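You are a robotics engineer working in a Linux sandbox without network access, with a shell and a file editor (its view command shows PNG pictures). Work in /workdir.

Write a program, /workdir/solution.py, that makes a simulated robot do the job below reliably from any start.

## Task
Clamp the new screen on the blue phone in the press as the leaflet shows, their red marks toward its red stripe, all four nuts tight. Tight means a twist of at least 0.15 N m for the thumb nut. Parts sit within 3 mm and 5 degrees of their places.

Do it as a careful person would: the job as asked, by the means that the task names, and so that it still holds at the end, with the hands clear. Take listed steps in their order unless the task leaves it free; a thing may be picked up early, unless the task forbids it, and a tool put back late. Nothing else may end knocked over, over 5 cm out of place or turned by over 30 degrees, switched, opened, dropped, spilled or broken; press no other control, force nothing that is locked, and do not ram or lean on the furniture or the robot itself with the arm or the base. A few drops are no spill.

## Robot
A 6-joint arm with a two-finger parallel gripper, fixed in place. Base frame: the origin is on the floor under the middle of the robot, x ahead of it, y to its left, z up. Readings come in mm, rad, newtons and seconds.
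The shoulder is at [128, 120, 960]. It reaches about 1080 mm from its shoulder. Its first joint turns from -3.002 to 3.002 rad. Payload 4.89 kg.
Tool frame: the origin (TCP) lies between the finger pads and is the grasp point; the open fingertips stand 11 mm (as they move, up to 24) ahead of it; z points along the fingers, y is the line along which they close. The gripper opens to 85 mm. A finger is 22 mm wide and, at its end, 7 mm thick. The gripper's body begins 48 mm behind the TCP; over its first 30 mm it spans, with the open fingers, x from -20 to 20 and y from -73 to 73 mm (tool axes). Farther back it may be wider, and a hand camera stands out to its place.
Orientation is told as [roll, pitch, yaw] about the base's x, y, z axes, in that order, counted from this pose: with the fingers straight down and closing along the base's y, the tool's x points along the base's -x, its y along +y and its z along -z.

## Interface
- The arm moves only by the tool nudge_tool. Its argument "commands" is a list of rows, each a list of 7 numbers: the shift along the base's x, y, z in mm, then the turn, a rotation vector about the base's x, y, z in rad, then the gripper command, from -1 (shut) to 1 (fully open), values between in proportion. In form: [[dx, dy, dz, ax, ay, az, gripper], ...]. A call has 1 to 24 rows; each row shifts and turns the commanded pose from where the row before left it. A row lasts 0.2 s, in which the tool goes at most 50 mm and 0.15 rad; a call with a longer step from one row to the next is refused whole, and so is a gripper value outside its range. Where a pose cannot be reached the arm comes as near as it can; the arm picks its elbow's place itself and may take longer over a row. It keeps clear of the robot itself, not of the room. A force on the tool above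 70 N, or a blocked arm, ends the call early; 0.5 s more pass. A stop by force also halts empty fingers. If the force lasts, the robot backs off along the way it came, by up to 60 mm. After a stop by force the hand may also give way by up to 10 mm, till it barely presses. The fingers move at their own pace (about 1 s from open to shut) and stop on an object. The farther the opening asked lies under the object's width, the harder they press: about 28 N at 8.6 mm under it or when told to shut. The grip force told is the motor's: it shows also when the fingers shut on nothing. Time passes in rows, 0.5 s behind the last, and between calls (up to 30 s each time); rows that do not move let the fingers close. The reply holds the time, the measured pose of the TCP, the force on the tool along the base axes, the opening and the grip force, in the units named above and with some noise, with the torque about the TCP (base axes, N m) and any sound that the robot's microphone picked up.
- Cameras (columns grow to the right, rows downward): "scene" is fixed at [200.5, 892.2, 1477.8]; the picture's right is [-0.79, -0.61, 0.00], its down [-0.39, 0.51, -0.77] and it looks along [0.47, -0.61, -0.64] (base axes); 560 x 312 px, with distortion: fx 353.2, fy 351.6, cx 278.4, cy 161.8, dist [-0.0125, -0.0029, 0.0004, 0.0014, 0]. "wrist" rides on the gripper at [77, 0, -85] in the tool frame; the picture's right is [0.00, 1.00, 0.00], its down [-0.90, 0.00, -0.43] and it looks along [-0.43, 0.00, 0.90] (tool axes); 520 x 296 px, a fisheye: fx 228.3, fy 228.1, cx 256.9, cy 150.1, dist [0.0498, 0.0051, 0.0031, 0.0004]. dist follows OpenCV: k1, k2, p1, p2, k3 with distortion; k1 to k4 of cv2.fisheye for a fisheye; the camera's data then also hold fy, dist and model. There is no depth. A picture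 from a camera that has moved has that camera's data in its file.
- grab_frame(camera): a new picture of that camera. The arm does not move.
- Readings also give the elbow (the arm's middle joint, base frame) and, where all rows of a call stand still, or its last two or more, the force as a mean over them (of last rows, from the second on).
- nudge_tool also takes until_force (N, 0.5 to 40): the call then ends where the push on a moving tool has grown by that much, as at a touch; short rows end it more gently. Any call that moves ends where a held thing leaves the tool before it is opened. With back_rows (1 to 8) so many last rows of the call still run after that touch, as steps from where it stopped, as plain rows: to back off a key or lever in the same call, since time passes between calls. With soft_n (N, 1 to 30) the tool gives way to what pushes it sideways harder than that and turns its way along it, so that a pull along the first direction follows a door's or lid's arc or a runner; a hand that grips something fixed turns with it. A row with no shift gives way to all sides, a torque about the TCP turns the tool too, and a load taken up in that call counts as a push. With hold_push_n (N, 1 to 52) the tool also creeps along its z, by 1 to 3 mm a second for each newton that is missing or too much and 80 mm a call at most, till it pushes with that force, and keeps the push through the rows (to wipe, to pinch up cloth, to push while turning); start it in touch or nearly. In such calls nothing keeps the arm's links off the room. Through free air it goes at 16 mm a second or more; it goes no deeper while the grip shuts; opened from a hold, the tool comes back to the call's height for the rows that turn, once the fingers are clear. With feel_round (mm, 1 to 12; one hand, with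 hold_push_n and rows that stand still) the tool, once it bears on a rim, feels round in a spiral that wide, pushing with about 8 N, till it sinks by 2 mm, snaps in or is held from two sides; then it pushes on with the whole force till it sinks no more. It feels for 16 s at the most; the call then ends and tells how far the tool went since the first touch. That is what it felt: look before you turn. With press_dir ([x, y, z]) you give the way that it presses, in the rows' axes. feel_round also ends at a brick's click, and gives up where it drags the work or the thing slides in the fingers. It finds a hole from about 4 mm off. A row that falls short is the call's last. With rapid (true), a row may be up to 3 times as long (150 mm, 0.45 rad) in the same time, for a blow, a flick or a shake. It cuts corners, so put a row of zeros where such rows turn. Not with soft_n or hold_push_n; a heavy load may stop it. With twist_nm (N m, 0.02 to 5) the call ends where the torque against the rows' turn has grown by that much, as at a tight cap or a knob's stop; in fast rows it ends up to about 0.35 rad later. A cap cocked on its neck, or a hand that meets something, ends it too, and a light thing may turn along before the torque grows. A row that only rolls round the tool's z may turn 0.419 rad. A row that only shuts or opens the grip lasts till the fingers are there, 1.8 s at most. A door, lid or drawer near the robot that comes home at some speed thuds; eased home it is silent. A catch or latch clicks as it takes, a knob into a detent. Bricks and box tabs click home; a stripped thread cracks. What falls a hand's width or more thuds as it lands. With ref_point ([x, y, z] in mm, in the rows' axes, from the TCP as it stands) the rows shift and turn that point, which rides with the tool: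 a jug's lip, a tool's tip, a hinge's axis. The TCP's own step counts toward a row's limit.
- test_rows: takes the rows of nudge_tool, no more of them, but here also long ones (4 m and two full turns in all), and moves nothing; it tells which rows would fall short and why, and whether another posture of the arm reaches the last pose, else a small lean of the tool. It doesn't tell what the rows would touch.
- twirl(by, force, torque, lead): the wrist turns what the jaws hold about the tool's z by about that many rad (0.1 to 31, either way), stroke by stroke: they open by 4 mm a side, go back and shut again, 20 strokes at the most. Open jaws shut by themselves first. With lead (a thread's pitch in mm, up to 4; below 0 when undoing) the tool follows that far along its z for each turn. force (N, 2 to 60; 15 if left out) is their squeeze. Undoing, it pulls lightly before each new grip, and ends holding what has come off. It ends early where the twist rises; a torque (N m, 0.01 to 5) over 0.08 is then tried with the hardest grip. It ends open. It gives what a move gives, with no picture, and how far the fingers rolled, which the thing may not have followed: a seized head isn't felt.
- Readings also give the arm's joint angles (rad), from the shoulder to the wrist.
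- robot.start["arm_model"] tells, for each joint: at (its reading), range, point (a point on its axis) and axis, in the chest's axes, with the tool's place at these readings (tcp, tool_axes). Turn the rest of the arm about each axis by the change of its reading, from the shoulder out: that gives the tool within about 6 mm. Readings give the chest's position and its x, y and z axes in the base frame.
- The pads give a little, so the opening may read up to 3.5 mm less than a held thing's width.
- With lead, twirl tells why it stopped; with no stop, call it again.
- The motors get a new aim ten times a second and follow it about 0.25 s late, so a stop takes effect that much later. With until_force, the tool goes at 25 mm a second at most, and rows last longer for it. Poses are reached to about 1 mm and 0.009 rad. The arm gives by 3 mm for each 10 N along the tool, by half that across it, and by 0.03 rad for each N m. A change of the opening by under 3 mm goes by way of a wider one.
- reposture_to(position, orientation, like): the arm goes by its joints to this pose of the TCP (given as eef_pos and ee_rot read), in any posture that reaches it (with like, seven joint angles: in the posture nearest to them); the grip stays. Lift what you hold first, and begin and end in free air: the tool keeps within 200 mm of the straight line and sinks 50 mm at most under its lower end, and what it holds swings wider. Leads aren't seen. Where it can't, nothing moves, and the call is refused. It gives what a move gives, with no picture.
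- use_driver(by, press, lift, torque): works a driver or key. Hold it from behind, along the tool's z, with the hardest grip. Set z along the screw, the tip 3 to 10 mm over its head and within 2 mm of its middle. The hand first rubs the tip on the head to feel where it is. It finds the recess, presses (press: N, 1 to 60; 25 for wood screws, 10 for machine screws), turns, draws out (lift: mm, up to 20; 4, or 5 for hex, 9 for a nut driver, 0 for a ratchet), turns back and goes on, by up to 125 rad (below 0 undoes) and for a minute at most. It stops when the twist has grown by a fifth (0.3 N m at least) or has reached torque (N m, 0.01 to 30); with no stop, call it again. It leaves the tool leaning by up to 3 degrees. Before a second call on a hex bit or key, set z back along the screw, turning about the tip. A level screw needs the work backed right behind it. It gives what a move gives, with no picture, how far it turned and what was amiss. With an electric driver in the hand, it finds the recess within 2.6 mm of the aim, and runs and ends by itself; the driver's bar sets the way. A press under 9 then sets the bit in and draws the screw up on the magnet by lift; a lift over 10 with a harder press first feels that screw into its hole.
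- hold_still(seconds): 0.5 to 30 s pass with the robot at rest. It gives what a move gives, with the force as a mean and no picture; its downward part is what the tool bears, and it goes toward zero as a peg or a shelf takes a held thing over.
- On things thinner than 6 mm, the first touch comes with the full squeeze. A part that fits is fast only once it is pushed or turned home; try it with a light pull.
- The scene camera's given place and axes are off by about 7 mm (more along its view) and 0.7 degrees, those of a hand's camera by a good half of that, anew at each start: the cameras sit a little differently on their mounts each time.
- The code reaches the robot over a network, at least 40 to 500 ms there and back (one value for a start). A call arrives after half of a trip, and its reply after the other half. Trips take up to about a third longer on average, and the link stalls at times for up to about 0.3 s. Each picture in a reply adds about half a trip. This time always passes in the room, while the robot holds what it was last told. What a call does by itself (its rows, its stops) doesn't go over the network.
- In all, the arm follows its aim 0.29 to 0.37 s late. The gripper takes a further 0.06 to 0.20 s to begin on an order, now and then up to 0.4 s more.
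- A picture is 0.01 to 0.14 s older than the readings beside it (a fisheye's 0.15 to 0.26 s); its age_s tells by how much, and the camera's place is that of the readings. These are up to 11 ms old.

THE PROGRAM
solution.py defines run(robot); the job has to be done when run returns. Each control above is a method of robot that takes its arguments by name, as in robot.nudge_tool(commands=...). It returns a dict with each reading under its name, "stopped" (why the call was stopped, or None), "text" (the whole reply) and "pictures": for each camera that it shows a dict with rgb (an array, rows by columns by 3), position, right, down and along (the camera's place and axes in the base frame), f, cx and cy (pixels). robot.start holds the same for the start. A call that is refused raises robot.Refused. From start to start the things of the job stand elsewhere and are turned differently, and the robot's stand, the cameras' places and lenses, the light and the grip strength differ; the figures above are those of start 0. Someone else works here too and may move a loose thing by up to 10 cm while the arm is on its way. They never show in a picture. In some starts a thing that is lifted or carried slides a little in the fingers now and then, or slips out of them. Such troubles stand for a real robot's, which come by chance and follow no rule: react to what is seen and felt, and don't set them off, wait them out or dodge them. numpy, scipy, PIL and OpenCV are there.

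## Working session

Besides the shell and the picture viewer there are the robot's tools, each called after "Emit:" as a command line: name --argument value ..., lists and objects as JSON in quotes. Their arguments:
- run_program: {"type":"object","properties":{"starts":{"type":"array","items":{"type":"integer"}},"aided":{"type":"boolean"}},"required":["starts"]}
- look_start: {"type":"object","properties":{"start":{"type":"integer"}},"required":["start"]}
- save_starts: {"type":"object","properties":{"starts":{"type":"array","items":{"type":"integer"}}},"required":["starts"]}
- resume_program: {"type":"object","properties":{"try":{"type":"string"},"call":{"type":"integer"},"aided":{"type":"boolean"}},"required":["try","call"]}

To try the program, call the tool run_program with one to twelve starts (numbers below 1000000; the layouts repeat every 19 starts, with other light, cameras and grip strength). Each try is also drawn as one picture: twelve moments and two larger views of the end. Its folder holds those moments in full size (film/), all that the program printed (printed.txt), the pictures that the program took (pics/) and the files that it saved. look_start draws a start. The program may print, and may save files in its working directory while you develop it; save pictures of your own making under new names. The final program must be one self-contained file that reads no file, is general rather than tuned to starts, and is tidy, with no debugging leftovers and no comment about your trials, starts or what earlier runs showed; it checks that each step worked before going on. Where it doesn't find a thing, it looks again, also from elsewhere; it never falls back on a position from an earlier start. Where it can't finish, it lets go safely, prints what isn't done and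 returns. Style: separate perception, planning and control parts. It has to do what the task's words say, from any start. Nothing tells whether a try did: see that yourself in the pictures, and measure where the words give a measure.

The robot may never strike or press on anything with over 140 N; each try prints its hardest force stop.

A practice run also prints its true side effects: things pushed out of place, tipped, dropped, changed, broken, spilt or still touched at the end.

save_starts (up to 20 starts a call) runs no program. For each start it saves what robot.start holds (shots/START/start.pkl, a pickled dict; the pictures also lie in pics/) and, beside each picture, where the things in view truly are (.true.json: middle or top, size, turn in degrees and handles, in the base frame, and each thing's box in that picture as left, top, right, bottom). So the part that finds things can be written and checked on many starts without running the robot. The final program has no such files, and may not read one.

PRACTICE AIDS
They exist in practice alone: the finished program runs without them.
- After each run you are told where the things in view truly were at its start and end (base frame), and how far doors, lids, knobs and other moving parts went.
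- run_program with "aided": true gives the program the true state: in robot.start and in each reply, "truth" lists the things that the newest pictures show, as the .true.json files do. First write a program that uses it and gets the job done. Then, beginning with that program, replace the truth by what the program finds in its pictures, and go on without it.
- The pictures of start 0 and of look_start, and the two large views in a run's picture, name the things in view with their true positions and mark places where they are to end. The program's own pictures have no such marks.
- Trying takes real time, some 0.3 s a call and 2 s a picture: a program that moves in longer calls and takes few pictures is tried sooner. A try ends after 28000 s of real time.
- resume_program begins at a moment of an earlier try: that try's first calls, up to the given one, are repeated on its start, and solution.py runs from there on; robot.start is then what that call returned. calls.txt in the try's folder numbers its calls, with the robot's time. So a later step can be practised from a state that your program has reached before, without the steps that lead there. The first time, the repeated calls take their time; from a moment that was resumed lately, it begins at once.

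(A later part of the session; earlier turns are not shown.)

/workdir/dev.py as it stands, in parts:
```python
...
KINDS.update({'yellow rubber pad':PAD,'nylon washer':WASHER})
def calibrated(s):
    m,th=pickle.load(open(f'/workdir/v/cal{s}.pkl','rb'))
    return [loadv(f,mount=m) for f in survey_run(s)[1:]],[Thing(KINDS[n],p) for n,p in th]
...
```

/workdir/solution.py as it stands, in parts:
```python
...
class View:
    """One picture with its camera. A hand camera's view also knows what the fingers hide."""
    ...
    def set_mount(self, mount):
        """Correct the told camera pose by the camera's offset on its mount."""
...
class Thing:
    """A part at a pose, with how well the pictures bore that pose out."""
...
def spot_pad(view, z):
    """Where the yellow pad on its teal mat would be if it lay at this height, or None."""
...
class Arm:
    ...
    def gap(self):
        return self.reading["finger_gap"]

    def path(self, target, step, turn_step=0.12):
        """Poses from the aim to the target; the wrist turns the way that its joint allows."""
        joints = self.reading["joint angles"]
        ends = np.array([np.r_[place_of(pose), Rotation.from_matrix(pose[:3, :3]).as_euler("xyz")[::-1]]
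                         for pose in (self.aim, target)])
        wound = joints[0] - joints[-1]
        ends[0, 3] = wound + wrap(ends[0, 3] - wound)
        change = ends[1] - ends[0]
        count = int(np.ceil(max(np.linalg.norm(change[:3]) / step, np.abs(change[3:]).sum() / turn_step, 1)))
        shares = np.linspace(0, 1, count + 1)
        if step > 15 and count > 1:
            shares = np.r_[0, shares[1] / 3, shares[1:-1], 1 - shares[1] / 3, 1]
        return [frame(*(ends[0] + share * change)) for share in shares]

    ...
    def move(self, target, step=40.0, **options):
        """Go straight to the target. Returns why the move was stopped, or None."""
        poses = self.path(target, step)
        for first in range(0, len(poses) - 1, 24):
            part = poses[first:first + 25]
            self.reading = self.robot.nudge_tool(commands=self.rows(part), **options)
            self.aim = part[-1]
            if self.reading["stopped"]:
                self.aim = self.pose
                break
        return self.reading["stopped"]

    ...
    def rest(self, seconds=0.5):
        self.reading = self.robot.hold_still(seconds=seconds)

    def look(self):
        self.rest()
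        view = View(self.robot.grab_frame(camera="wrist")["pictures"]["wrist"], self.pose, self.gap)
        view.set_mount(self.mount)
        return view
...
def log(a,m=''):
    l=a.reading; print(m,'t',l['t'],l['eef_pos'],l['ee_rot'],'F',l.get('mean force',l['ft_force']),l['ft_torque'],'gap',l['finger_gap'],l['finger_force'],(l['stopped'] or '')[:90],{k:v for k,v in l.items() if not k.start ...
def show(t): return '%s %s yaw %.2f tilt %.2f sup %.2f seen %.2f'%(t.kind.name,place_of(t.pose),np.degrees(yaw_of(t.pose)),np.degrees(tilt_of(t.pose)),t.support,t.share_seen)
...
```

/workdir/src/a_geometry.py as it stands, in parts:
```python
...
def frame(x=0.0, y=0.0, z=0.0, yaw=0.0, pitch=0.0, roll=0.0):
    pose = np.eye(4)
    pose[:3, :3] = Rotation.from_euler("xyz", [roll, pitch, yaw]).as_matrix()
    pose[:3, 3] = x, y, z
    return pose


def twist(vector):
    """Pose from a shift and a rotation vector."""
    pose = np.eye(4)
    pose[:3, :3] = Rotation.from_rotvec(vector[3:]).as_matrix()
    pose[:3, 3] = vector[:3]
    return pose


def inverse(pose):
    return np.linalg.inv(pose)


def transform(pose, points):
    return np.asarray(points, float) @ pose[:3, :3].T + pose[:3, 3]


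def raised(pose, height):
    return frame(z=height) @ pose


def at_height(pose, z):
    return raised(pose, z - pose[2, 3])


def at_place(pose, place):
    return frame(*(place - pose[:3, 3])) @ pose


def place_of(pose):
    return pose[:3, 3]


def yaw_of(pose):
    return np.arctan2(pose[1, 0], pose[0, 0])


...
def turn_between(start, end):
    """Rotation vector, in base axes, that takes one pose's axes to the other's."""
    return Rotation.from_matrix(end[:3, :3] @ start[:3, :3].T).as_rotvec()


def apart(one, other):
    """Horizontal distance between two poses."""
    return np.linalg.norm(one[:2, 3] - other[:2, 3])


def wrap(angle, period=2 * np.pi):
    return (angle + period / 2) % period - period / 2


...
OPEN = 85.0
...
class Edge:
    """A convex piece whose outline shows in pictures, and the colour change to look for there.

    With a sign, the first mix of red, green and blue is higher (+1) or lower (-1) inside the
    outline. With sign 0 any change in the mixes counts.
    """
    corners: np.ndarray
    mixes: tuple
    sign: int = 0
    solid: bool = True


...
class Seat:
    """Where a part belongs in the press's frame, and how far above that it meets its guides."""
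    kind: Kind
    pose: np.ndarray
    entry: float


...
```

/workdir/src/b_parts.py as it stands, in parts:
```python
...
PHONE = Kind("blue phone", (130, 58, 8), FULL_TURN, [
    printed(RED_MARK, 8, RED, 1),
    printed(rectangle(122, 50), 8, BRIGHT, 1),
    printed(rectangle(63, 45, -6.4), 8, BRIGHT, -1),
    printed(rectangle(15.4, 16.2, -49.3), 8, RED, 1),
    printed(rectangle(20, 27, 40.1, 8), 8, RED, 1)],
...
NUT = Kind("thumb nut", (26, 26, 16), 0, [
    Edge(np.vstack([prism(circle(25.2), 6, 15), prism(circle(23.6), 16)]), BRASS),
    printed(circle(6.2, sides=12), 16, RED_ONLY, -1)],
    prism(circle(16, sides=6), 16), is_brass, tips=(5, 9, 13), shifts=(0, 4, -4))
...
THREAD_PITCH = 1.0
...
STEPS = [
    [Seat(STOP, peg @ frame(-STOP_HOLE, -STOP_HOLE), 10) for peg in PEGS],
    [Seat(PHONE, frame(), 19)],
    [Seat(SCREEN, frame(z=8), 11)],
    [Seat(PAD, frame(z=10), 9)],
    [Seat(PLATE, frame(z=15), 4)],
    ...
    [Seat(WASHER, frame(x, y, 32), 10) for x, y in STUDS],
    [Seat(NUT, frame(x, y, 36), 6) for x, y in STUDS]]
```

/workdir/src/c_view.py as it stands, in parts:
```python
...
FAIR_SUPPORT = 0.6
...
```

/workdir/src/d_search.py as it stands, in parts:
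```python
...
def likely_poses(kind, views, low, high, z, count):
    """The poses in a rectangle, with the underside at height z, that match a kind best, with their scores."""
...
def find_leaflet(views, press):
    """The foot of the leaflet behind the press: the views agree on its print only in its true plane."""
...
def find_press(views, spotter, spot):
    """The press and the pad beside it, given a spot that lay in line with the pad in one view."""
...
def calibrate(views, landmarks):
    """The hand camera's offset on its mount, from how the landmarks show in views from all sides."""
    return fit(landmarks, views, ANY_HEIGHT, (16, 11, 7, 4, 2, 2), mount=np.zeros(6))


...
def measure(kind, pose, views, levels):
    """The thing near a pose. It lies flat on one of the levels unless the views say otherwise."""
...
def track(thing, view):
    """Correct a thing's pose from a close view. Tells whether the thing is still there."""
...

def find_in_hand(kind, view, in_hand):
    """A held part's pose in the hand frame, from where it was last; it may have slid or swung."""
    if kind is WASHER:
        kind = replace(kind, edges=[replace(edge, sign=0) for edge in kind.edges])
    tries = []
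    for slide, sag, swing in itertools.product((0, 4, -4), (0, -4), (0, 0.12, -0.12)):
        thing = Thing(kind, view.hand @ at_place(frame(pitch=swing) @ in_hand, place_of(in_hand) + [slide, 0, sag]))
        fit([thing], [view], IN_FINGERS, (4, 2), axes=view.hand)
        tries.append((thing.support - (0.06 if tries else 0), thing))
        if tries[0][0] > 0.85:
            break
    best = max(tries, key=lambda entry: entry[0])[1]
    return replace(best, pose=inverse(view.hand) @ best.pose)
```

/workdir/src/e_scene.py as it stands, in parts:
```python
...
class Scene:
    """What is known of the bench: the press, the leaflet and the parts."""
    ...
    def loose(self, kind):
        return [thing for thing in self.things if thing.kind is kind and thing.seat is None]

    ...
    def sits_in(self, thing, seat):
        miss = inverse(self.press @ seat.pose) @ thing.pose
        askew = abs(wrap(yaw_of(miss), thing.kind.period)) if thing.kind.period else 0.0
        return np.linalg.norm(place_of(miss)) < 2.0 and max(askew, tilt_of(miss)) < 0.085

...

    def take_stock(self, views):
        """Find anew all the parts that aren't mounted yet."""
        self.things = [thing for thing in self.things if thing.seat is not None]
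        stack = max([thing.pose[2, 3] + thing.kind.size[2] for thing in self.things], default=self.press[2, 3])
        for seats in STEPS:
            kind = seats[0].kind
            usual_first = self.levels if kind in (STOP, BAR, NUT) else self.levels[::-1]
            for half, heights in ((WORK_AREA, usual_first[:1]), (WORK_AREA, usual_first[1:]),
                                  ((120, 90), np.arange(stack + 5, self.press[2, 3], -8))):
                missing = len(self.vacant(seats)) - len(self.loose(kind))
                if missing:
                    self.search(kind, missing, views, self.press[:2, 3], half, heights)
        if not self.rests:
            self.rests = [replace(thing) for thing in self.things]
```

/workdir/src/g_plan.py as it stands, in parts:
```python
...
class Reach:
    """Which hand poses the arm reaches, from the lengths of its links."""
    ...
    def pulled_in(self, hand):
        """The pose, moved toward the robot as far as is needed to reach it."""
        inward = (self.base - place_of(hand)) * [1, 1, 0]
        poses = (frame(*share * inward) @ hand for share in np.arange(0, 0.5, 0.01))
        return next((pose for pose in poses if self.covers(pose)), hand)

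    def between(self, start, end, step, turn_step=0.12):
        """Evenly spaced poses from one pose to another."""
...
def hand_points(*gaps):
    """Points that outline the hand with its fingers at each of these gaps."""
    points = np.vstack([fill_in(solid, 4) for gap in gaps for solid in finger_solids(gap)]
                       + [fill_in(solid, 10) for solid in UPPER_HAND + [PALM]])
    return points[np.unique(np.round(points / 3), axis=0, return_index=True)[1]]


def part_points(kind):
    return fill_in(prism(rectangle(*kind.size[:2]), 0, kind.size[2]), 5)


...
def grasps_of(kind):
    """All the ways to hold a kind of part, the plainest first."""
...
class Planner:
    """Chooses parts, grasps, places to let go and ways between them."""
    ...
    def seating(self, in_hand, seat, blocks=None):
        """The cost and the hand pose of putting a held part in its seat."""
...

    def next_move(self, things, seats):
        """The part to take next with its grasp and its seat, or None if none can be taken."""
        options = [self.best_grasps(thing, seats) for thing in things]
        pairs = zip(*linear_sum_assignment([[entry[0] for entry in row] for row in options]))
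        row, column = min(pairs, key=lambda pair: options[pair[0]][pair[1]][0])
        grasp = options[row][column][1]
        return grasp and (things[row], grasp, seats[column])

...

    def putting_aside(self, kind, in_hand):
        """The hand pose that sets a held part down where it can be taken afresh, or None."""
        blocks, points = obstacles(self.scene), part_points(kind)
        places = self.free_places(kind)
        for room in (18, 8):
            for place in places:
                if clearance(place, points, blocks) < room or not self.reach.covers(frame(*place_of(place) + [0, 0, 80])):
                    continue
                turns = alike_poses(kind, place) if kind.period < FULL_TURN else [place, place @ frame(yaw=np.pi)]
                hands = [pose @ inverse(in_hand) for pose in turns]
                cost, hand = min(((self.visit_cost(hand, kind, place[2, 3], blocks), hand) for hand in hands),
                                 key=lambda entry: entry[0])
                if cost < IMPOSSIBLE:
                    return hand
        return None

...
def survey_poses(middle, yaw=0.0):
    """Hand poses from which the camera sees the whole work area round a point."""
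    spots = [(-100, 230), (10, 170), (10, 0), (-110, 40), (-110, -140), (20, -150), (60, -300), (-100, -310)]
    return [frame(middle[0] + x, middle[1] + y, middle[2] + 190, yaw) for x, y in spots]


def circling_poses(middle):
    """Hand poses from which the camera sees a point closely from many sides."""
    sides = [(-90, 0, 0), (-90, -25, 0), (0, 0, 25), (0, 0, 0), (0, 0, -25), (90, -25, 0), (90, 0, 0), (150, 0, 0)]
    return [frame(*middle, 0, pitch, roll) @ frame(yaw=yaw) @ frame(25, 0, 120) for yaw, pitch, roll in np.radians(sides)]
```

View /workdir/v/leaf.png

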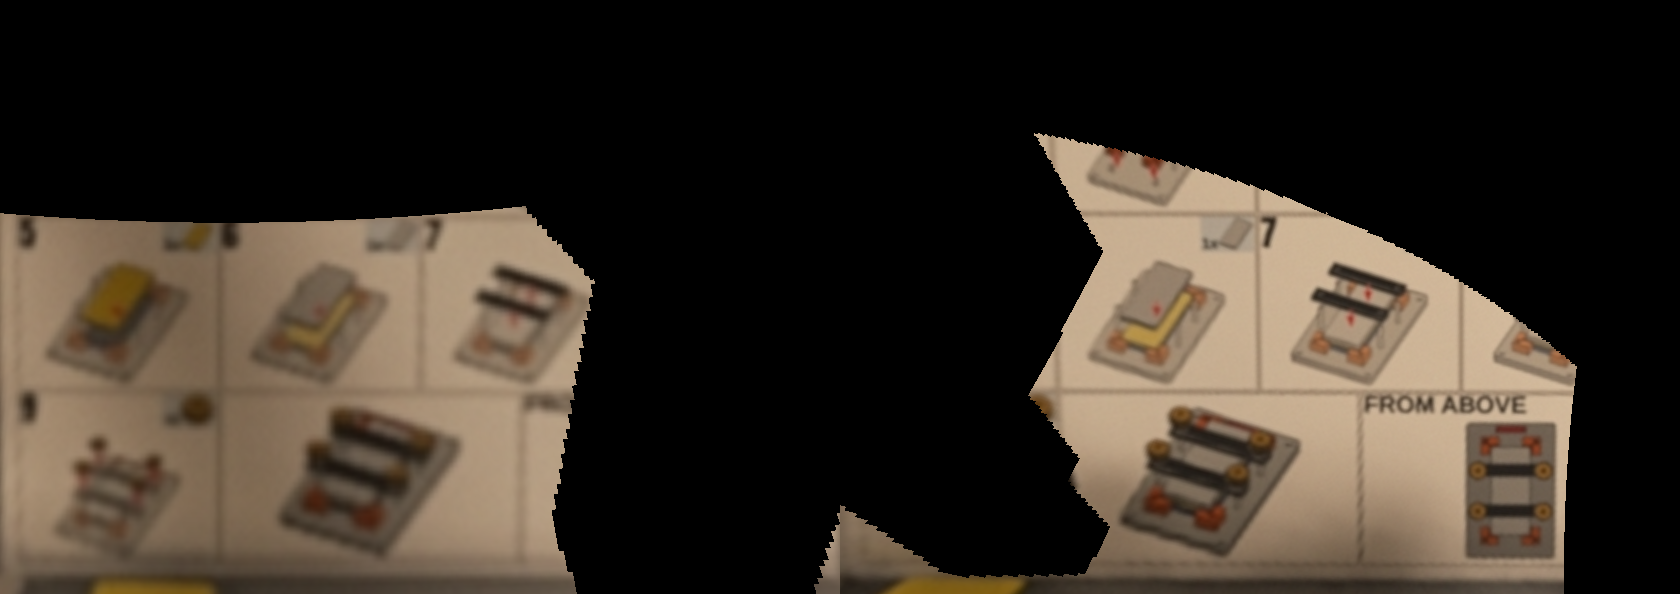

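```bash
cd /workdir && cat > src/m_arm.py <<'E'


# ======================================================================================
# Control: the arm
# ======================================================================================

FAST, CAREFUL, SLOW, CREEP = 40.0, 20.0, 6.0, 2.0
ROWS_PER_CALL = 24


class Setback(Exception):
    """A step didn't work."""


class Arm:
    """Moves to absolute poses through the robot's relative rows, and takes pictures."""

    def __init__(self, robot):
        self.robot, self.reach = robot, Reach(robot.start)
        self.reading = robot.start
        self.aim = self.pose
        self.opening = OPEN
        self.mount = np.zeros(6)

    @property
    def pose(self):
        roll, pitch, yaw = self.reading["ee_rot"]
        return frame(*self.reading["eef_pos"], yaw, pitch, roll)

    @property
    def gap(self):
        return self.reading["finger_gap"]

    def follow(self, poses, **options):
        """Go through the poses, one a row. Returns why the move was stopped, or None."""
        grip = float(np.clip(2 * self.opening / OPEN - 1, -1, 1))
        for first in range(0, len(poses), ROWS_PER_CALL):
            ends = poses[first:first + ROWS_PER_CALL]
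            rows = [[*map(float, place_of(end) - place_of(start)), *map(float, turn_between(start, end)), grip]
                    for start, end in zip([self.aim] + ends, ends)]
            self.reading = self.robot.nudge_tool(commands=rows, **options)
            self.aim = ends[-1]
            if self.reading["stopped"] or np.linalg.norm(place_of(self.aim) - place_of(self.pose)) > 4:
                self.aim = self.pose
                return self.reading["stopped"] or "the hand is off its aim"
        return None

    def move(self, target, step=FAST, **options):
        """Go straight to the target. Returns why the move was stopped, or None."""
        return self.follow(self.reach.between(self.aim, target, step)[1:], **options)

    def reach_to(self, target, step=FAST, **options):
        """Go straight to the target through free air."""
        stop = self.move(target, step, **options)
        if stop:
            raise Setback(stop)

    def settle(self, target, within=0.45, tries=5):
        """Go to the target and correct what the joints' play leaves."""
        self.reach_to(target, SLOW)
        for _ in range(tries):
            miss = place_of(target) - place_of(self.pose)
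            turn = turn_between(self.pose, target)
            if np.linalg.norm(miss[:2]) < within and abs(miss[2]) < 1.4 * within and np.abs(turn).max() < 0.006:
                break
            self.aim = at_place(twist(np.r_[0, 0, 0, -0.7 * turn]) @ target, place_of(target) - 0.7 * miss)
            self.reach_to(target)

    def set_opening(self, opening):
        self.opening = opening
        self.follow([self.aim])

    def feel_in(self, push):
        """Bear down and feel round until the held part sinks into its guides."""
        self.follow([self.aim] * 4, hold_push_n=push, feel_round=3, press_dir=[0, 0, -1])
        self.aim = self.pose

    def twirl(self, angle, torque):
        """Turn a nut by up to this angle. Tells whether its twist rose."""
        self.reading = self.robot.twirl(by=angle, torque=torque, lead=float(np.copysign(THREAD_PITCH, angle)))
        self.aim, self.opening = self.pose, self.gap
        return "twist" in (self.reading["stopped"] or "")

    def look(self):
        self.reading = self.robot.hold_still(seconds=0.5)
        view = View(self.robot.grab_frame(camera="wrist")["pictures"]["wrist"], self.pose, self.gap)
        view.set_mount(self.mount)
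        return view

    def overview(self):
        return View(self.robot.grab_frame(camera="scene")["pictures"]["scene"])
E
cat > src/p_job.py <<'E'


# ======================================================================================
# Control: the job
# ======================================================================================

SQUEEZE = 9.0
SNUG, TIGHT = 0.07, 0.25
BENCH_GUESS = 750.0
SETBACKS_PER_STEP = 7


class Job:
    """Mounts the parts in the leaflet's order and checks each step."""

    def __init__(self, robot):
        self.arm = Arm(robot)
        self.scene = self.planner = None
        self.held = None
        self.tight = []

    # Looking

    def views_from(self, poses):
        views = []
        for pose in map(self.arm.reach.pulled_in, poses):
            self.arm.reach_to(pose)
            views.append(self.arm.look())
        return views

    def locate_press(self):
        """The press and the pad, roughly. The arm looks from several places until they show."""
        height = max(self.arm.pose[2, 3], 1000)
        for lookout in (at_height(self.arm.pose, height), *(frame(480, y, height) for y in (-300, 100, 400))):
            self.arm.reach_to(self.arm.reach.pulled_in(lookout))
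            for spotter in (self.arm.overview(), self.arm.look()):
                spot = spot_pad(spotter, BENCH_GUESS)
                if spot is not None:
                    views = self.views_from([frame(spot[0] - 150, spot[1] + y, height) for y in (-150, 0, 150)])
                    landmarks = find_press(views, spotter, spot)
                    if landmarks:
                        return landmarks, views
        raise Setback("the press wasn't found")

    def survey(self):
        """Find the press, calibrate the hand camera on it, and find the leaflet and the parts."""
        landmarks, views = self.locate_press()
        press = landmarks[0]
        phone = likely_poses(PHONE, views, press.pose[:2, 3] - 320, press.pose[:2, 3] + 320, press.pose[2, 3], 1)
        landmarks += [Thing(PHONE, pose) for score, pose in phone if score > 0.4]
        middle = place_of(press.pose)
        views += self.views_from(survey_poses(middle) + circling_poses(middle + [0, -50, 0]))
        self.arm.mount = calibrate(views, landmarks)
        if press.support < FAIR_SUPPORT:
            raise Setback("the press couldn't be measured")
        self.scene = Scene(press.pose, find_leaflet(views, press.pose))
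        self.planner = Planner(self.scene, self.arm.reach)
        self.scene.take_stock(views)

    def take_stock(self, attempt):
        """Look over the bench again, from other sides at each attempt."""
        self.rise()
        self.arm.set_opening(OPEN)
        middle = place_of(self.scene.press)
        poses = survey_poses(middle, (0, -1.2, 1.2)[attempt % 3]) + circling_poses(middle)[2:5]
        self.scene.take_stock(self.views_from(poses))

    # Moving

    def rise(self):
        """Draw the hand up out of whatever it is near."""
        arm = self.arm
        top = self.scene.press[2, 3] + 130
        if arm.pose[2, 3] < top:
            arm.move(raised(arm.aim, 12), SLOW)
            arm.move(arm.reach.pulled_in(at_height(arm.aim, top) @ frame(-20)), CAREFUL)

    def check_hold(self):
        if self.held and abs(self.arm.gap - self.held.kind.size[1] + 1) > 3.5:
            name, self.held = self.held.kind.name, None
            raise Setback(f"the {name} isn't in the fingers")

    def travel(self, target):
        """Go over all that stands between the hand and the target."""
        arm = self.arm
        points, step = hand_points(round(arm.gap), round(max(arm.opening, arm.gap))), FAST
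        if self.held:
            points, step = np.vstack([points, transform(self.held.pose, part_points(self.held.kind))]), CAREFUL
        route = self.planner.route(arm.aim, target, points, step)
        for leg in (arm.reach.between(arm.aim, route[0], step), route, arm.reach.between(route[-1], target, step)):
            if not np.allclose(leg[0], leg[-1]):
                stop = arm.follow(leg[1:])
                self.check_hold()
                if stop:
                    raise Setback(stop)

    def lower_round(self, hand):
        """Bring the open fingers down round a part."""
        self.arm.reach_to(raised(hand, 28), CAREFUL)
        self.arm.reach_to(raised(hand, 2), SLOW, until_force=6)
        self.arm.settle(hand)

    # Taking and placing

    def approach(self, thing, grasp):
        """Hover over a part and look at it again. Tells whether it still lies as the plan had it."""
        planned = thing.pose
        self.arm.opening = thing.kind.size[1] + PLAY
        self.travel(raised(planned @ grasp.hand, HOVER))
        if not track(thing, self.arm.look()):
            raise Setback(f"the {thing.kind.name} isn't where it was")
        return apart(thing.pose, planned) < 4

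    def pick(self, thing, grasp):
        arm, hand = self.arm, thing.pose @ grasp.hand
        self.lower_round(hand)
        arm.set_opening(thing.kind.size[1] - SQUEEZE)
        self.scene.things.remove(thing)
        self.held = Thing(thing.kind, grasp.in_hand)
        self.check_hold()
        stop = arm.move(raised(hand, 16), SLOW)
        self.check_hold()
        if stop:
            raise Setback(stop)

    def inspect_held(self):
        seen = find_in_hand(self.held.kind, self.arm.look(), self.held.pose)
        self.check_hold()
        if seen.support > FAIR_SUPPORT - 0.1:
            self.held = seen

    def insert(self, seat):
        """Lower the held part into its seat. Tells whether it got there."""
        arm = self.arm
        for attempt in range(4):
            hand = self.planner.seating(self.held.pose, seat)[1]
            if hand is None:
                return False
            self.travel(raised(hand, seat.entry + 14))
            self.inspect_held()
            hand = self.planner.seating(self.held.pose, seat)[1]
            if hand is None:
                return False
            arm.settle(raised(hand, seat.entry + 3))
            arm.move(raised(hand, -3), CREEP, until_force=3)
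            self.check_hold()
            if arm.pose[2, 3] - hand[2, 3] > 1.2:
                arm.feel_in(10)
                self.check_hold()
            if arm.pose[2, 3] - hand[2, 3] < seat.rest + 1.2:
                return True
            arm.move(raised(hand, seat.entry + 14), SLOW)
            self.check_hold()
        return False

    def let_go(self):
        """Open the fingers and draw them up. Returns the part as it was left."""
        arm, held, self.held = self.arm, self.held, None
        thing = Thing(held.kind, arm.pose @ held.pose)
        arm.set_opening(held.kind.size[1] + PLAY)
        arm.move(raised(arm.aim, 20), SLOW)
        arm.move(raised(arm.aim, HOVER - 20), CAREFUL)
        return thing

    def put_aside(self):
        """Set the held part down in a free place, or else on whatever is under it."""
        arm = self.arm
        hand = self.planner.putting_aside(self.held.kind, self.held.pose)
        if hand is None:
            hand = at_height(arm.aim, self.scene.bench)
        else:
            self.travel(raised(hand, 20))
        arm.move(raised(hand, -4), CREEP, until_force=3)
        thing = self.let_go()
        thing = measure(thing.kind, thing.pose, [arm.look()], self.scene.levels)
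        self.scene.things.append(thing)

    def mount_one(self, seats):
        """Take a loose part and put it in one of the seats."""
        kind = seats[0].kind
        things = self.scene.loose(kind)
        move = things and self.planner.next_move(things, seats)
        if not move:
            raise Setback(f"no {kind.name} can be taken")
        thing, grasp, seat = move
        if not self.approach(thing, grasp):
            return
        self.pick(thing, grasp)
        if not self.insert(seat):
            self.put_aside()
            return
        if kind is NUT:
            self.turn_nut(SNUG)
        self.let_go()
        placed = Thing(kind, self.scene.press @ seat.pose)
        if not (track(placed, self.arm.look()) and self.scene.sits_in(placed, seat)):
            print("unverified")
        self.scene.things.append(replace(placed, seat=seat))

    def fill(self, seats):
        """One step of the leaflet. After a setback the bench is looked over again."""
        setbacks = 0
        for _ in range(2 * len(seats) + SETBACKS_PER_STEP):
            try:
                if self.scene.vacant(seats):
                    self.mount_one(self.scene.vacant(seats))
            except Setback as setback:
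                print(f"Looking again: {setback}")
                self.recover(setbacks)
                setbacks += 1
        if self.scene.vacant(seats):
            raise Setback(f"a {seats[0].kind.name} couldn't be mounted")

    def recover(self, attempt):
        try:
            if self.held:
                self.put_aside()
        except Setback as setback:
            print(f"Not set down: {setback}")
        self.take_stock(attempt)

    # The nuts

    def turn_nut(self, torque):
        if not any(self.arm.twirl(31.0, torque) for _ in range(3)):
            raise Setback("a thumb nut turns without getting tight")

    def tighten(self, seat):
        hand = self.planner.seating(grasps_of(NUT)[0].in_hand, seat)[1]
        self.arm.opening = NUT.size[1] + PLAY
        self.travel(raised(hand, HOVER))
        self.lower_round(hand)
        self.turn_nut(TIGHT)
        self.arm.move(raised(self.arm.aim, HOVER), SLOW)
        self.tight.append(seat)

    # The whole

    def do(self):
        self.survey()
        for seats in STEPS:
            self.fill(seats)
        for seat in STEPS[-1]:
            self.tighten(seat)

    def withdraw(self):
        if self.held:
            self.put_aside()
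        if self.scene:
            self.rise()

    def undone(self):
        vacant = [seat for seats in STEPS for seat in (self.scene.vacant(seats) if self.scene else seats)]
        return ([f"mounting a {seat.kind.name}" for seat in vacant]
                + ["tightening a thumb nut" for seat in STEPS[-1] if seat not in self.tight])


def run(robot):
    job = Job(robot)
    for stage in (job.do, job.withdraw):
        try:
            stage()
        except (Setback, robot.Refused) as setback:
            print(f"Stopped: {setback}")
    undone = job.undone()
    print("Not done: " + ", ".join(undone) if undone else "The screen is clamped and all four nuts are tight.")
E
python3 - <<'E'
import re
p='/workdir/src/a_geometry.py'; s=open(p).read()
s=s.replace('''    """Where a part belongs in the press's frame, and how far above that it meets its guides."""
    kind: Kind
    pose: np.ndarray
    entry: float
''','''    """Where a part belongs in the press's frame, and how far above that it meets its guides and comes to rest."""
    kind: Kind
    pose: np.ndarray
    entry: float
    rest: float = 0.0
''')
open(p,'w').write(s)
p='/workdir/src/b_parts.py'; s=open(p).read()
s=s.replace("Seat(NUT, frame(x, y, 36), 6)","Seat(NUT, frame(x, y, 36), 6, rest=4.5)")
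open(p,'w').write(s)
E
cat > xlog.py <<'E'


# ---- development logging ----
import time as _time
np.set_printoptions(suppress=True,linewidth=200,precision=2)
_LOG=open('log.txt','w')
_N=[0,0]
def L(*a): print(*a,file=_LOG,flush=True)
def _e(p): return np.degrees(Rotation.from_matrix(p[:3,:3]).as_euler('xyz'))
def _show(t): return '%s %s rpy %s sup %.2f seen %.2f'%(t.kind.name,place_of(t.pose),_e(t.pose),t.support,t.share_seen)
class _Spy:
    def __init__(s,r): s.r=r; s.start=r.start; s.Refused=r.Refused
    def __getattr__(s,n):
        f=getattr(s.r,n)
        def g(**k):
            l=f(**k); _N[0]+=1
            if n=='grab_frame': L('   #%d pic %s'%(_N[0],k['camera'])); return l
            if n=='hold_still': return l
            o={a:b for a,b in k.items() if a!='commands'}
            L('   #%d %s%s'%(_N[0],n[:5],len(k.get('commands',''))),o or '','t',l['t'],l['eef_pos'],np.degrees(l['ee_rot']),'F',l.get('mean force',l['ft_force']),l['ft_torque'],'gap',l['finger_gap'],l['finger_force'],('STOP '+l['stopped'][:130]) if l['stopped'] else '',
              {a:b for a,b in l.items() if not a.startswith('stopped') and a not in ('t','eef_pos','ee_rot','ft_force','mean force','ft_torque','finger_gap','finger_force','text','joint angles','elbow','chest position','chest axes','pictures','truth',"joints allow a turn about the tool's z of")} or '')
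            return l
        return g
def _wrap(obj,name,before=None,after=None):
    f=obj[name] if isinstance(obj,dict) else getattr(obj,name)
    def g(*a,**k):
        if before: before(*a,**k)
        r=f(*a,**k)
        if after: after(r,*a,**k)
        return r
    if isinstance(obj,dict): obj[name]=g
    else: setattr(obj,name,g)
_G=globals(); _T={}
def _stock(r,sc,views):
    L('STOCK press',place_of(sc.press),_e(sc.press),'leaflet',place_of(sc.leaflet),_e(sc.leaflet))
    for t in sc.things: L('  ',_show(t),'SEATED' if t.seat else '')
_wrap(Scene,'take_stock',after=_stock)
_wrap(_G,'calibrate',after=lambda r,v,l:L('MOUNT',repr(r.round(5).tolist()),[_show(t) for t in l]))
_wrap(_G,'track',before=lambda t,v:_T.update(p=t.pose),after=lambda r,t,v:L('TRACK',r,_show(t),'moved',place_of(t.pose)-place_of(_T['p']),'%.1f'%np.degrees(wrap(yaw_of(t.pose)-yaw_of(_T['p'])))))
_wrap(_G,'find_in_hand',after=lambda r,k,v,ih:L('INHAND',_show(r),'d',place_of(r.pose)-place_of(ih),_e(r.pose@inverse(ih))))
_wrap(Planner,'next_move',after=lambda r,p,t,s:L('PLAN',r and (_show(r[0]),'grasp',place_of(r[1].hand),_e(r[1].hand),'cost %.0f'%r[1].cost,'seat',place_of(r[2].pose))))
_wrap(Planner,'putting_aside',after=lambda r,*a:L('ASIDE',r is not None and place_of(r)))
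_wrap(Arm,'settle',before=lambda a,t,**k:L('SETTLE',place_of(t),_e(t)))
_wrap(Job,'insert',after=lambda r,j,s:L('INSERT',r,s.kind.name,j.held and 'miss %s %s'%(place_of(inverse(j.scene.press@s.pose)@j.arm.pose@j.held.pose),_e(inverse(j.scene.press@s.pose)@j.arm.pose@j.held.pose))))
_print=print
def print(*a,**k):
    if 'file' not in k: _print('>>>',*a,file=_LOG,flush=True); _print('#%d'%_N[0],*[str(x)[:110] for x in a])
    else: _print(*a,**k)
_run=run
def run(robot):
    t=_time.process_time(); _run(_Spy(robot)); L('CPU',_time.process_time()-t)
E
cat > mk.sh <<'E'
#!/bin/bash
cd /workdir; cat src/[a-z]_*.py "$@" > solution.py; python3 -m py_compile solution.py
E
./mk.sh xlog.py
```

```text
(no output)
```

Emit:
run_program --starts '[38]'

```text
start 38: the program ran to its end; ended at 336 s after 228 calls; force stops 0; side effects: none; picture: runs/011_start38/film.png
truly, at the start (base frame, mm): blue phone middle [630.0, 542.0, 756.0], turned -91.0 degrees; new screen middle [633.0, 634.0, 753.0], turned -91.0 degrees; yellow rubber pad middle [784.0, 538.0, 754.0], turned -91.0 degrees; pressure plate middle [786.0, 630.0, 756.0], turned -91.0 degrees; clamp bar middle [784.0, 217.0, 744.0], turned -97.0 degrees; clamp bar middle [831.0, 245.0, 744.0], turned -93.0 degrees; corner stop middle [571.0, 460.0, 749.0], turned 6.0 degrees; nylon washer middle [723.0, 296.0, 754.0], turned -90.0 degrees; corner stop middle [878.0, 147.0, 749.0], turned 0.0 degrees; nylon washer middle [723.0, 250.0, 754.0], turned -90.0 degrees; corner stop middle [660.0, 221.0, 749.0], turned 105.0 degrees; nylon washer middle [723.0, 204.0, 754.0], turned -90.0 degrees; corner stop middle [600.0, 141.0, 749.0], turned -10.0 degrees; nylon washer middle [723.0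, 158.0, 754.0], turned -90.0 degrees; thumb nut middle [603.0, 282.0, 748.0], turned -27.0 degrees; thumb nut middle [595.0, 375.0, 748.0], turned -81.0 degrees
truly, at the end (base frame, mm): blue phone middle [718.0, 404.0, 756.0], turned -90.0 degrees; new screen middle [633.0, 637.0, 753.0], turned -91.0 degrees; yellow rubber pad middle [784.0, 538.0, 754.0], turned -91.0 degrees; pressure plate middle [786.0, 630.0, 756.0], turned -91.0 degrees; clamp bar middle [784.0, 217.0, 744.0], turned -97.0 degrees; clamp bar middle [831.0, 245.0, 744.0], turned -93.0 degrees; corner stop middle [785.0, 374.0, 761.0], turned 90.0 degrees; nylon washer middle [723.0, 296.0, 754.0], turned -90.0 degrees; corner stop middle [651.0, 435.0, 761.0], turned -90.0 degrees; nylon washer middle [723.0, 250.0, 754.0], turned -90.0 degrees; corner stop middle [784.0, 435.0, 761.0], turned -179.0 degrees; nylon washer middle [723.0, 204.0, 754.0], turned -90.0 degrees; corner stop middle [652.0, 374.0, 761.0], turned -2.0 degrees; nylon washer middle [723.0, 158.0, 754.0], turned -90.0 degrees; thumb nut middle [603.0, 282.0, 748.0], turned -27.0 degrees; thumb nut middle [595.0, 375.0, 748.0], turned -81.0 degrees
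#212 Looking again: the new screen isn't in the fingers
#228 Stopped: the hand is off its aim
#228 Not done: mounting a new screen, mounting a rubber pad, mounting a pressure plate, mounting a clamp bar, mount
```

```bash
cd /workdir && ls runs/011_start38; grep -n "MOUNT" runs/011_start38/log.txt; sed -n '/^STOCK/,$p' runs/011_start38/log.txt | cut -c1-230 | awk 'NR<=75'
```

```text
calls.txt
film
film.png
log.txt
pics
printed.txt
solution.py
42:MOUNT [0.72927, -0.78944, 1.18844, -0.00062, -0.00593, -0.00715] ['press [717.59 404.57 752.14] rpy [0.   0.   0.05] sup 0.92 seen 1.00', 'rubber pad [783.61 537.97 752.99] rpy [  0.     0.   178.59] sup 0.99 seen 1.00', 'blue phone [629.79 541.79 752.25] rpy [ 0.    0.   -1.34] sup 0.98 seen 1.00']
STOCK press [717.59 404.57 752.14] [0.   0.   0.05] leaflet [858.59 404.7  740.14] [0.   0.   0.05]
   corner stop [570.39 458.97 740.14] rpy [0.   0.   4.86] sup 0.97 seen 1.00 
   corner stop [877.87 146.8  740.14] rpy [0.   0.   1.52] sup 0.96 seen 1.00 
   corner stop [659.5  220.93 740.14] rpy [  0.     0.   104.82] sup 0.94 seen 1.00 
   corner stop [599.41 140.64 740.14] rpy [  0.     0.   -10.82] sup 0.89 seen 1.00 
   blue phone [629.79 541.78 752.14] rpy [ 0.    0.   -1.42] sup 1.00 seen 1.00 
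   new screen [632.05 633.78 752.14] rpy [ 0.    0.   -1.37] sup 0.91 seen 1.00 
   rubber pad [783.91 538.47 752.14] rpy [  0.     0.   178.57] sup 0.99 seen 1.00 
   pressure plate [786.75 629.91 752.14] rpy [  0.    0.  178.5] sup 0.94 seen 1.00 
   clamp bar [830.75 244.8  740.14] rpy [ 0.    0.   87.42] sup 0.98 seen 1.00 
   clamp bar [783.32 216.86 740.14] rpy [ 0.    0.   83.21] sup 0.94 seen 1.00 
   washer [722.53 295.61 752.14] rpy [0. 0. 0.] sup 0.97 seen 1.00 
   washer [722.66 249.6  752.14] rpy [0. 0. 0.] sup 0.93 seen 1.00 
   washer [722.87 157.55 752.14] rpy [0. 0. 0.] sup 0.93 seen 1.00 
   washer [722.7  203.65 752.14] rpy [0. 0. 0.] sup 0.91 seen 1.00 
   thumb nut [578.77 228.98 740.14] rpy [0. 0. 0.] sup 0.95 seen 1.00 
   thumb nut [672.53 156.09 740.14] rpy [0. 0. 0.] sup 0.93 seen 1.00 
   thumb nut [602.19 281.23 740.14] rpy [0. 0. 0.] sup 0.93 seen 1.00 
   thumb nut [594.91 374.87 740.14] rpy [0. 0. 0.] sup 0.87 seen 1.00 
PLAN ('corner stop [599.41 140.64 740.14] rpy [  0.     0.   -10.82] sup 0.89 seen 1.00', 'grasp', array([-6.  ,  0.  , 26.77]), array([0., 0., 0.]), 'cost 0', 'seat', array([-66.4, -30.4,   0. ]))
   #62 nudge24  t 110.7 [592.6, 141.4, 812.5] [  0.11  -0.11 -10.77] F [0.0, -0.4, 0.5] [-0.01, 0.0, -0.02] gap 34.9 0.1  
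   #64 pic wrist
TRACK True corner stop [599.31 140.74 740.14] rpy [  0.    0.  -11.7] sup 0.89 seen 1.00 moved [-0.1  0.1  0. ] -0.9
   #65 nudge1  t 113.2 [592.2, 141.9, 795.7] [  0.    -0.11 -11.69] F [0.4, 0.0, 0.5] [0.0, 0.02, 0.0] gap 34.7 0.1  
   #66 nudge5 {'until_force': 6} t 115.0 [590.9, 141.5, 770.0] [  0.    -0.11 -11.69] F [-0.4, -0.9, 0.5] [0.03, -0.02, -0.02] gap 34.7 0.1  
SETTLE [593.43 141.95 766.91] [  0.    0.  -11.7]
   #67 nudge1  t 115.9 [591.9, 142.1, 768.1] [  0.    -0.11 -11.69] F [0.2, -0.2, -0.4] [0.01, 0.0, 0.01] gap 34.7 0.0  
   #68 nudge1  t 116.9 [592.5, 141.2, 767.2] [  0.    -0.11 -11.69] F [-0.6, 0.1, -0.3] [-0.03, 0.0, 0.03] gap 35.0 0.2  
   #69 nudge1  t 117.9 [593.4, 142.1, 766.9] [  0.    -0.11 -11.69] F [-0.2, 0.3, -0.5] [0.01, 0.0, -0.01] gap 35.0 0.0  
   #70 nudge1  t 119.2 [593.4, 142.1, 767.0] [  0.    -0.11 -11.69] F [-0.07, 0.2, -0.01] [0.0, 0.01, -0.02] gap 26.2 17.4  
   #71 nudge3  t 120.6 [593.4, 142.0, 783.1] [  0.    -0.11 -11.69] F [0.4, 0.7, 0.2] [0.01, 0.0, 0.0] gap 26.2 17.2  
   #72 nudge12  t 123.9 [646.6, 375.8, 802.6] [ 0.11 -0.11  0.29] F [-0.1, -0.3, -0.1] [-0.02, 0.0, 0.0] gap 26.2 17.0  
   #74 pic wrist
INHAND corner stop [  6.29  -0.62 -27.87] rpy [-0.   -0.51  0.38] sup 1.00 seen 0.53 d [ 0.29 -0.62 -1.1 ] [-0.   -0.51  0.38]
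SETTLE [645.18 374.76 793.07] [-0.    0.51 -0.32]
   #75 nudge2  t 126.7 [645.9, 374.5, 793.6] [ 0.17  0.52 -0.17] F [0.8, 0.0, -0.6] [-0.02, -0.02, 0.03] gap 26.2 17.8  
   #76 nudge1  t 127.6 [645.8, 374.5, 793.4] [ 0.17  0.52 -0.17] F [-0.7, 1.1, 0.6] [0.0, 0.01, 0.02] gap 26.2 16.8  
   #77 nudge1  t 128.6 [645.7, 374.6, 793.2] [-0.17  0.92 -0.23] F [-0.7, -0.3, 0.7] [-0.04, 0.02, 0.01] gap 26.2 16.9  
   #78 nudge1  t 129.5 [644.8, 373.9, 793.4] [-0.23  0.11 -0.69] F [0.4, -0.3, -0.5] [-0.02, 0.0, -0.01] gap 26.2 17.1  
   #79 nudge1  t 130.5 [644.1, 374.5, 793.0] [ 0.17  0.52 -0.17] F [-0.1, -0.5, 0.1] [-0.03, 0.02, -0.03] gap 26.2 17.0  
   #80 nudge1  t 131.4 [645.4, 376.1, 793.0] [ 0.11  0.52 -0.17] F [0.1, -0.7, 0.3] [-0.02, 0.01, -0.02] gap 26.2 16.8  
   #81 nudge8 {'until_force': 3} t 133.1 [645.4, 374.9, 786.7] [ 0.11  0.52 -0.17] F [0.1, -0.1, -0.8] [-0.02, -0.03, 0.01] gap 26.2 17.3 STOP stopped in row 5: the force on the tool changed by as much as was asked; the commanded 
   #82 nudge4 {'hold_push_n': 10, 'feel_round': 3, 'press_dir': [0, 0, -1]} t 138.9 [645.0, 374.2, 779.1] [ 0.46 -0.11 -0.69] F [0.46, -1.91, 6.32] [0.0, 0.02, -0.02] gap 26.2 16.6 STOP stopped in row 4: it sank and bears again, o
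INSERT True corner stop miss [ 0.13 -0.38 -0.9 ] [ 0.46 -0.63 -0.37]
   #83 nudge1  t 140.7 [645.0, 374.2, 779.1] [ 0.46 -0.11 -0.69] F [0.12, 0.28, -0.04] [-0.01, -0.02, 0.04] gap 35.2 0.0  
   #84 nudge4  t 142.4 [645.4, 374.0, 799.3] [ 0.46 -0.11 -0.69] F [-0.9, 0.6, -0.2] [0.0, -0.01, 0.03] gap 35.2 0.2  
   #85 nudge2  t 143.6 [644.9, 374.2, 823.5] [ 0.46 -0.11 -0.69] F [-0.2, -0.1, 0.1] [0.02, 0.01, 0.01] gap 35.2 0.1  
   #87 pic wrist
TRACK True corner stop [650.95 373.86 752.14] rpy [ 0.    0.   -0.93] sup 0.00 seen 0.00 moved [-0.26 -0.24  0.  ] -1.0
PLAN ('corner stop [659.5  220.93 740.14] rpy [  0.     0.   104.82] sup 0.94 seen 1.00', 'grasp', array([-6.  ,  0.  , 26.77]), array([  0.,   0., 180.]), 'cost 0', 'seat', array([66.4, 30.4,  0. ]))
   #88 nudge11  t 149.4 [661.8, 213.6, 811.5] [  0.17   0.23 -75.29] F [0.9, -0.3, 0.3] [0.0, 0.0, 0.0] gap 35.2 0.1  
   #90 pic wrist
TRACK True corner stop [659.44 220.82 740.14] rpy [  0.     0.   104.86] sup 0.94 seen 1.00 moved [-0.06 -0.11  0.  ] 0.0
   #91 nudge1  t 151.9 [661.4, 213.7, 794.2] [  0.     0.11 -75.17] F [-0.5, 0.5, -1.1] [0.01, 0.01, 0.0] gap 35.2 0.1  
   #92 nudge5 {'until_force': 6} t 153.7 [660.3, 214.7, 768.4] [  0.     0.11 -75.17] F [0.1, -0.7, 0.4] [0.03, 0.0, 0.03] gap 35.2 0.2  
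SETTLE [660.98 215.02 766.91] [  0.     0.   -75.14]
   #93 nudge1  t 154.6 [661.1, 213.9, 766.6] [  0.     0.11 -75.17] F [-0.1, 0.2, 0.0] [0.01, -0.02, -0.01] gap 35.2 0.1  
   #94 nudge1  t 155.6 [661.1, 215.6, 766.6] [  0.     0.11 -75.17] F [0.2, 0.5, 0.1] [-0.01, -0.01, 0.03] gap 35.2 0.1  
   #95 nudge1  t 156.6 [661.1, 215.5, 767.9] [  0.     0.11 -75.17] F [0.6, 0.0, 0.7] [-0.01, -0.01, 0.01] gap 35.2 0.2  
   #96 nudge1  t 157.5 [661.0, 215.1, 766.4] [  0.     0.11 -75.17] F [-0.2, 0.5, -0.1] [-0.01, 0.02, -0.01] gap 35.2 0.0  
   #97 nudge1  t 159.5 [660.9, 215.2, 766.4] [  0.17  -0.29 -75.23] F [0.06, -0.09, -0.03] [0.03, 0.01, 0.02] gap 25.9 20.9  
   #98 nudge3  t 160.9 [661.2, 213.7, 782.1] [  0.17  -0.29 -75.23] F [0.0, -0.1, -0.3] [0.0, 0.0, 0.01] gap 25.9 20.9  
   #99 nudge13  t 164.4 [790.0, 432.1, 808.5] [ 0.11 -0.4   0.  ] F [-0.4, 0.7, -0.2] [-0.01, 0.02, -0.02] gap 25.9 20.8  
   #100 nudge1  t 165.4 [790.7, 433.0, 801.9] [ 0.11 -0.4  -0.11] F [0.6, 0.2, 0.2] [-0.02, 0.0, -0.04] gap 25.9 20.7  
   #102 pic wrist
INHAND corner stop [ -6.21  -0.14 -26.93] rpy [   0.      0.43 -179.87] sup 0.97 seen 0.62 d [-0.21 -0.14 -0.16] [-0.   -0.43  0.13]
SETTLE [790.38 435.16 792.02] [-0.    0.43 -0.08]
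   #103 nudge2  t 168.0 [791.4, 433.2, 790.8] [ 0.23  0.29 -0.11] F [0.0, -0.2, 0.1] [0.01, 0.01, 0.0] gap 25.9 20.7  
   #104 nudge1  t 169.0 [790.3, 433.7, 791.0] [ 0.23  0.29 -0.11] F [-0.4, -1.2, 0.3] [-0.01, 0.01, 0.0] gap 25.9 21.0  
   #105 nudge1  t 169.9 [790.5, 435.1, 791.8] [-0.17  0.63 -0.11] F [-0.1, 1.3, 0.6] [0.0, 0.0, 0.01] gap 25.9 20.6  
   #106 nudge8 {'until_force': 3} t 171.8 [790.7, 435.8, 786.0] [-0.17  0.63 -0.11] F [0.4, 0.1, 0.3] [0.0, -0.03, -0.03] gap 25.9 20.6 STOP stopped in row 6: the force on the tool changed by as much as was asked; the commanded po
   #107 nudge4 {'hold_push_n': 10, 'feel_round': 3, 'press_dir': [0, 0, -1]} t 177.4 [790.7, 435.0, 778.4] [ 0.4  -0.11  0.52] F [0.14, -1.38, 6.63] [0.02, -0.02, -0.02] gap 25.9 20.7 STOP stopped in row 4: it sank and bears again
INSERT True corner stop miss [-0.58  0.03 -0.68] [-0.4   0.55  0.59]
   #108 nudge1  t 178.7 [790.6, 435.0, 778.4] [ 0.4  -0.11  0.52] F [0.09, 0.28, 0.16] [0.0, -0.02, 0.0] gap 35.2 0.0  
   #109 nudge4  t 180.3 [791.5, 434.2, 799.0] [ 0.4  -0.11  0.52] F [-0.1, -0.5, -0.3] [0.02, 0.02, 0.0] gap 35.2 0.1  
```

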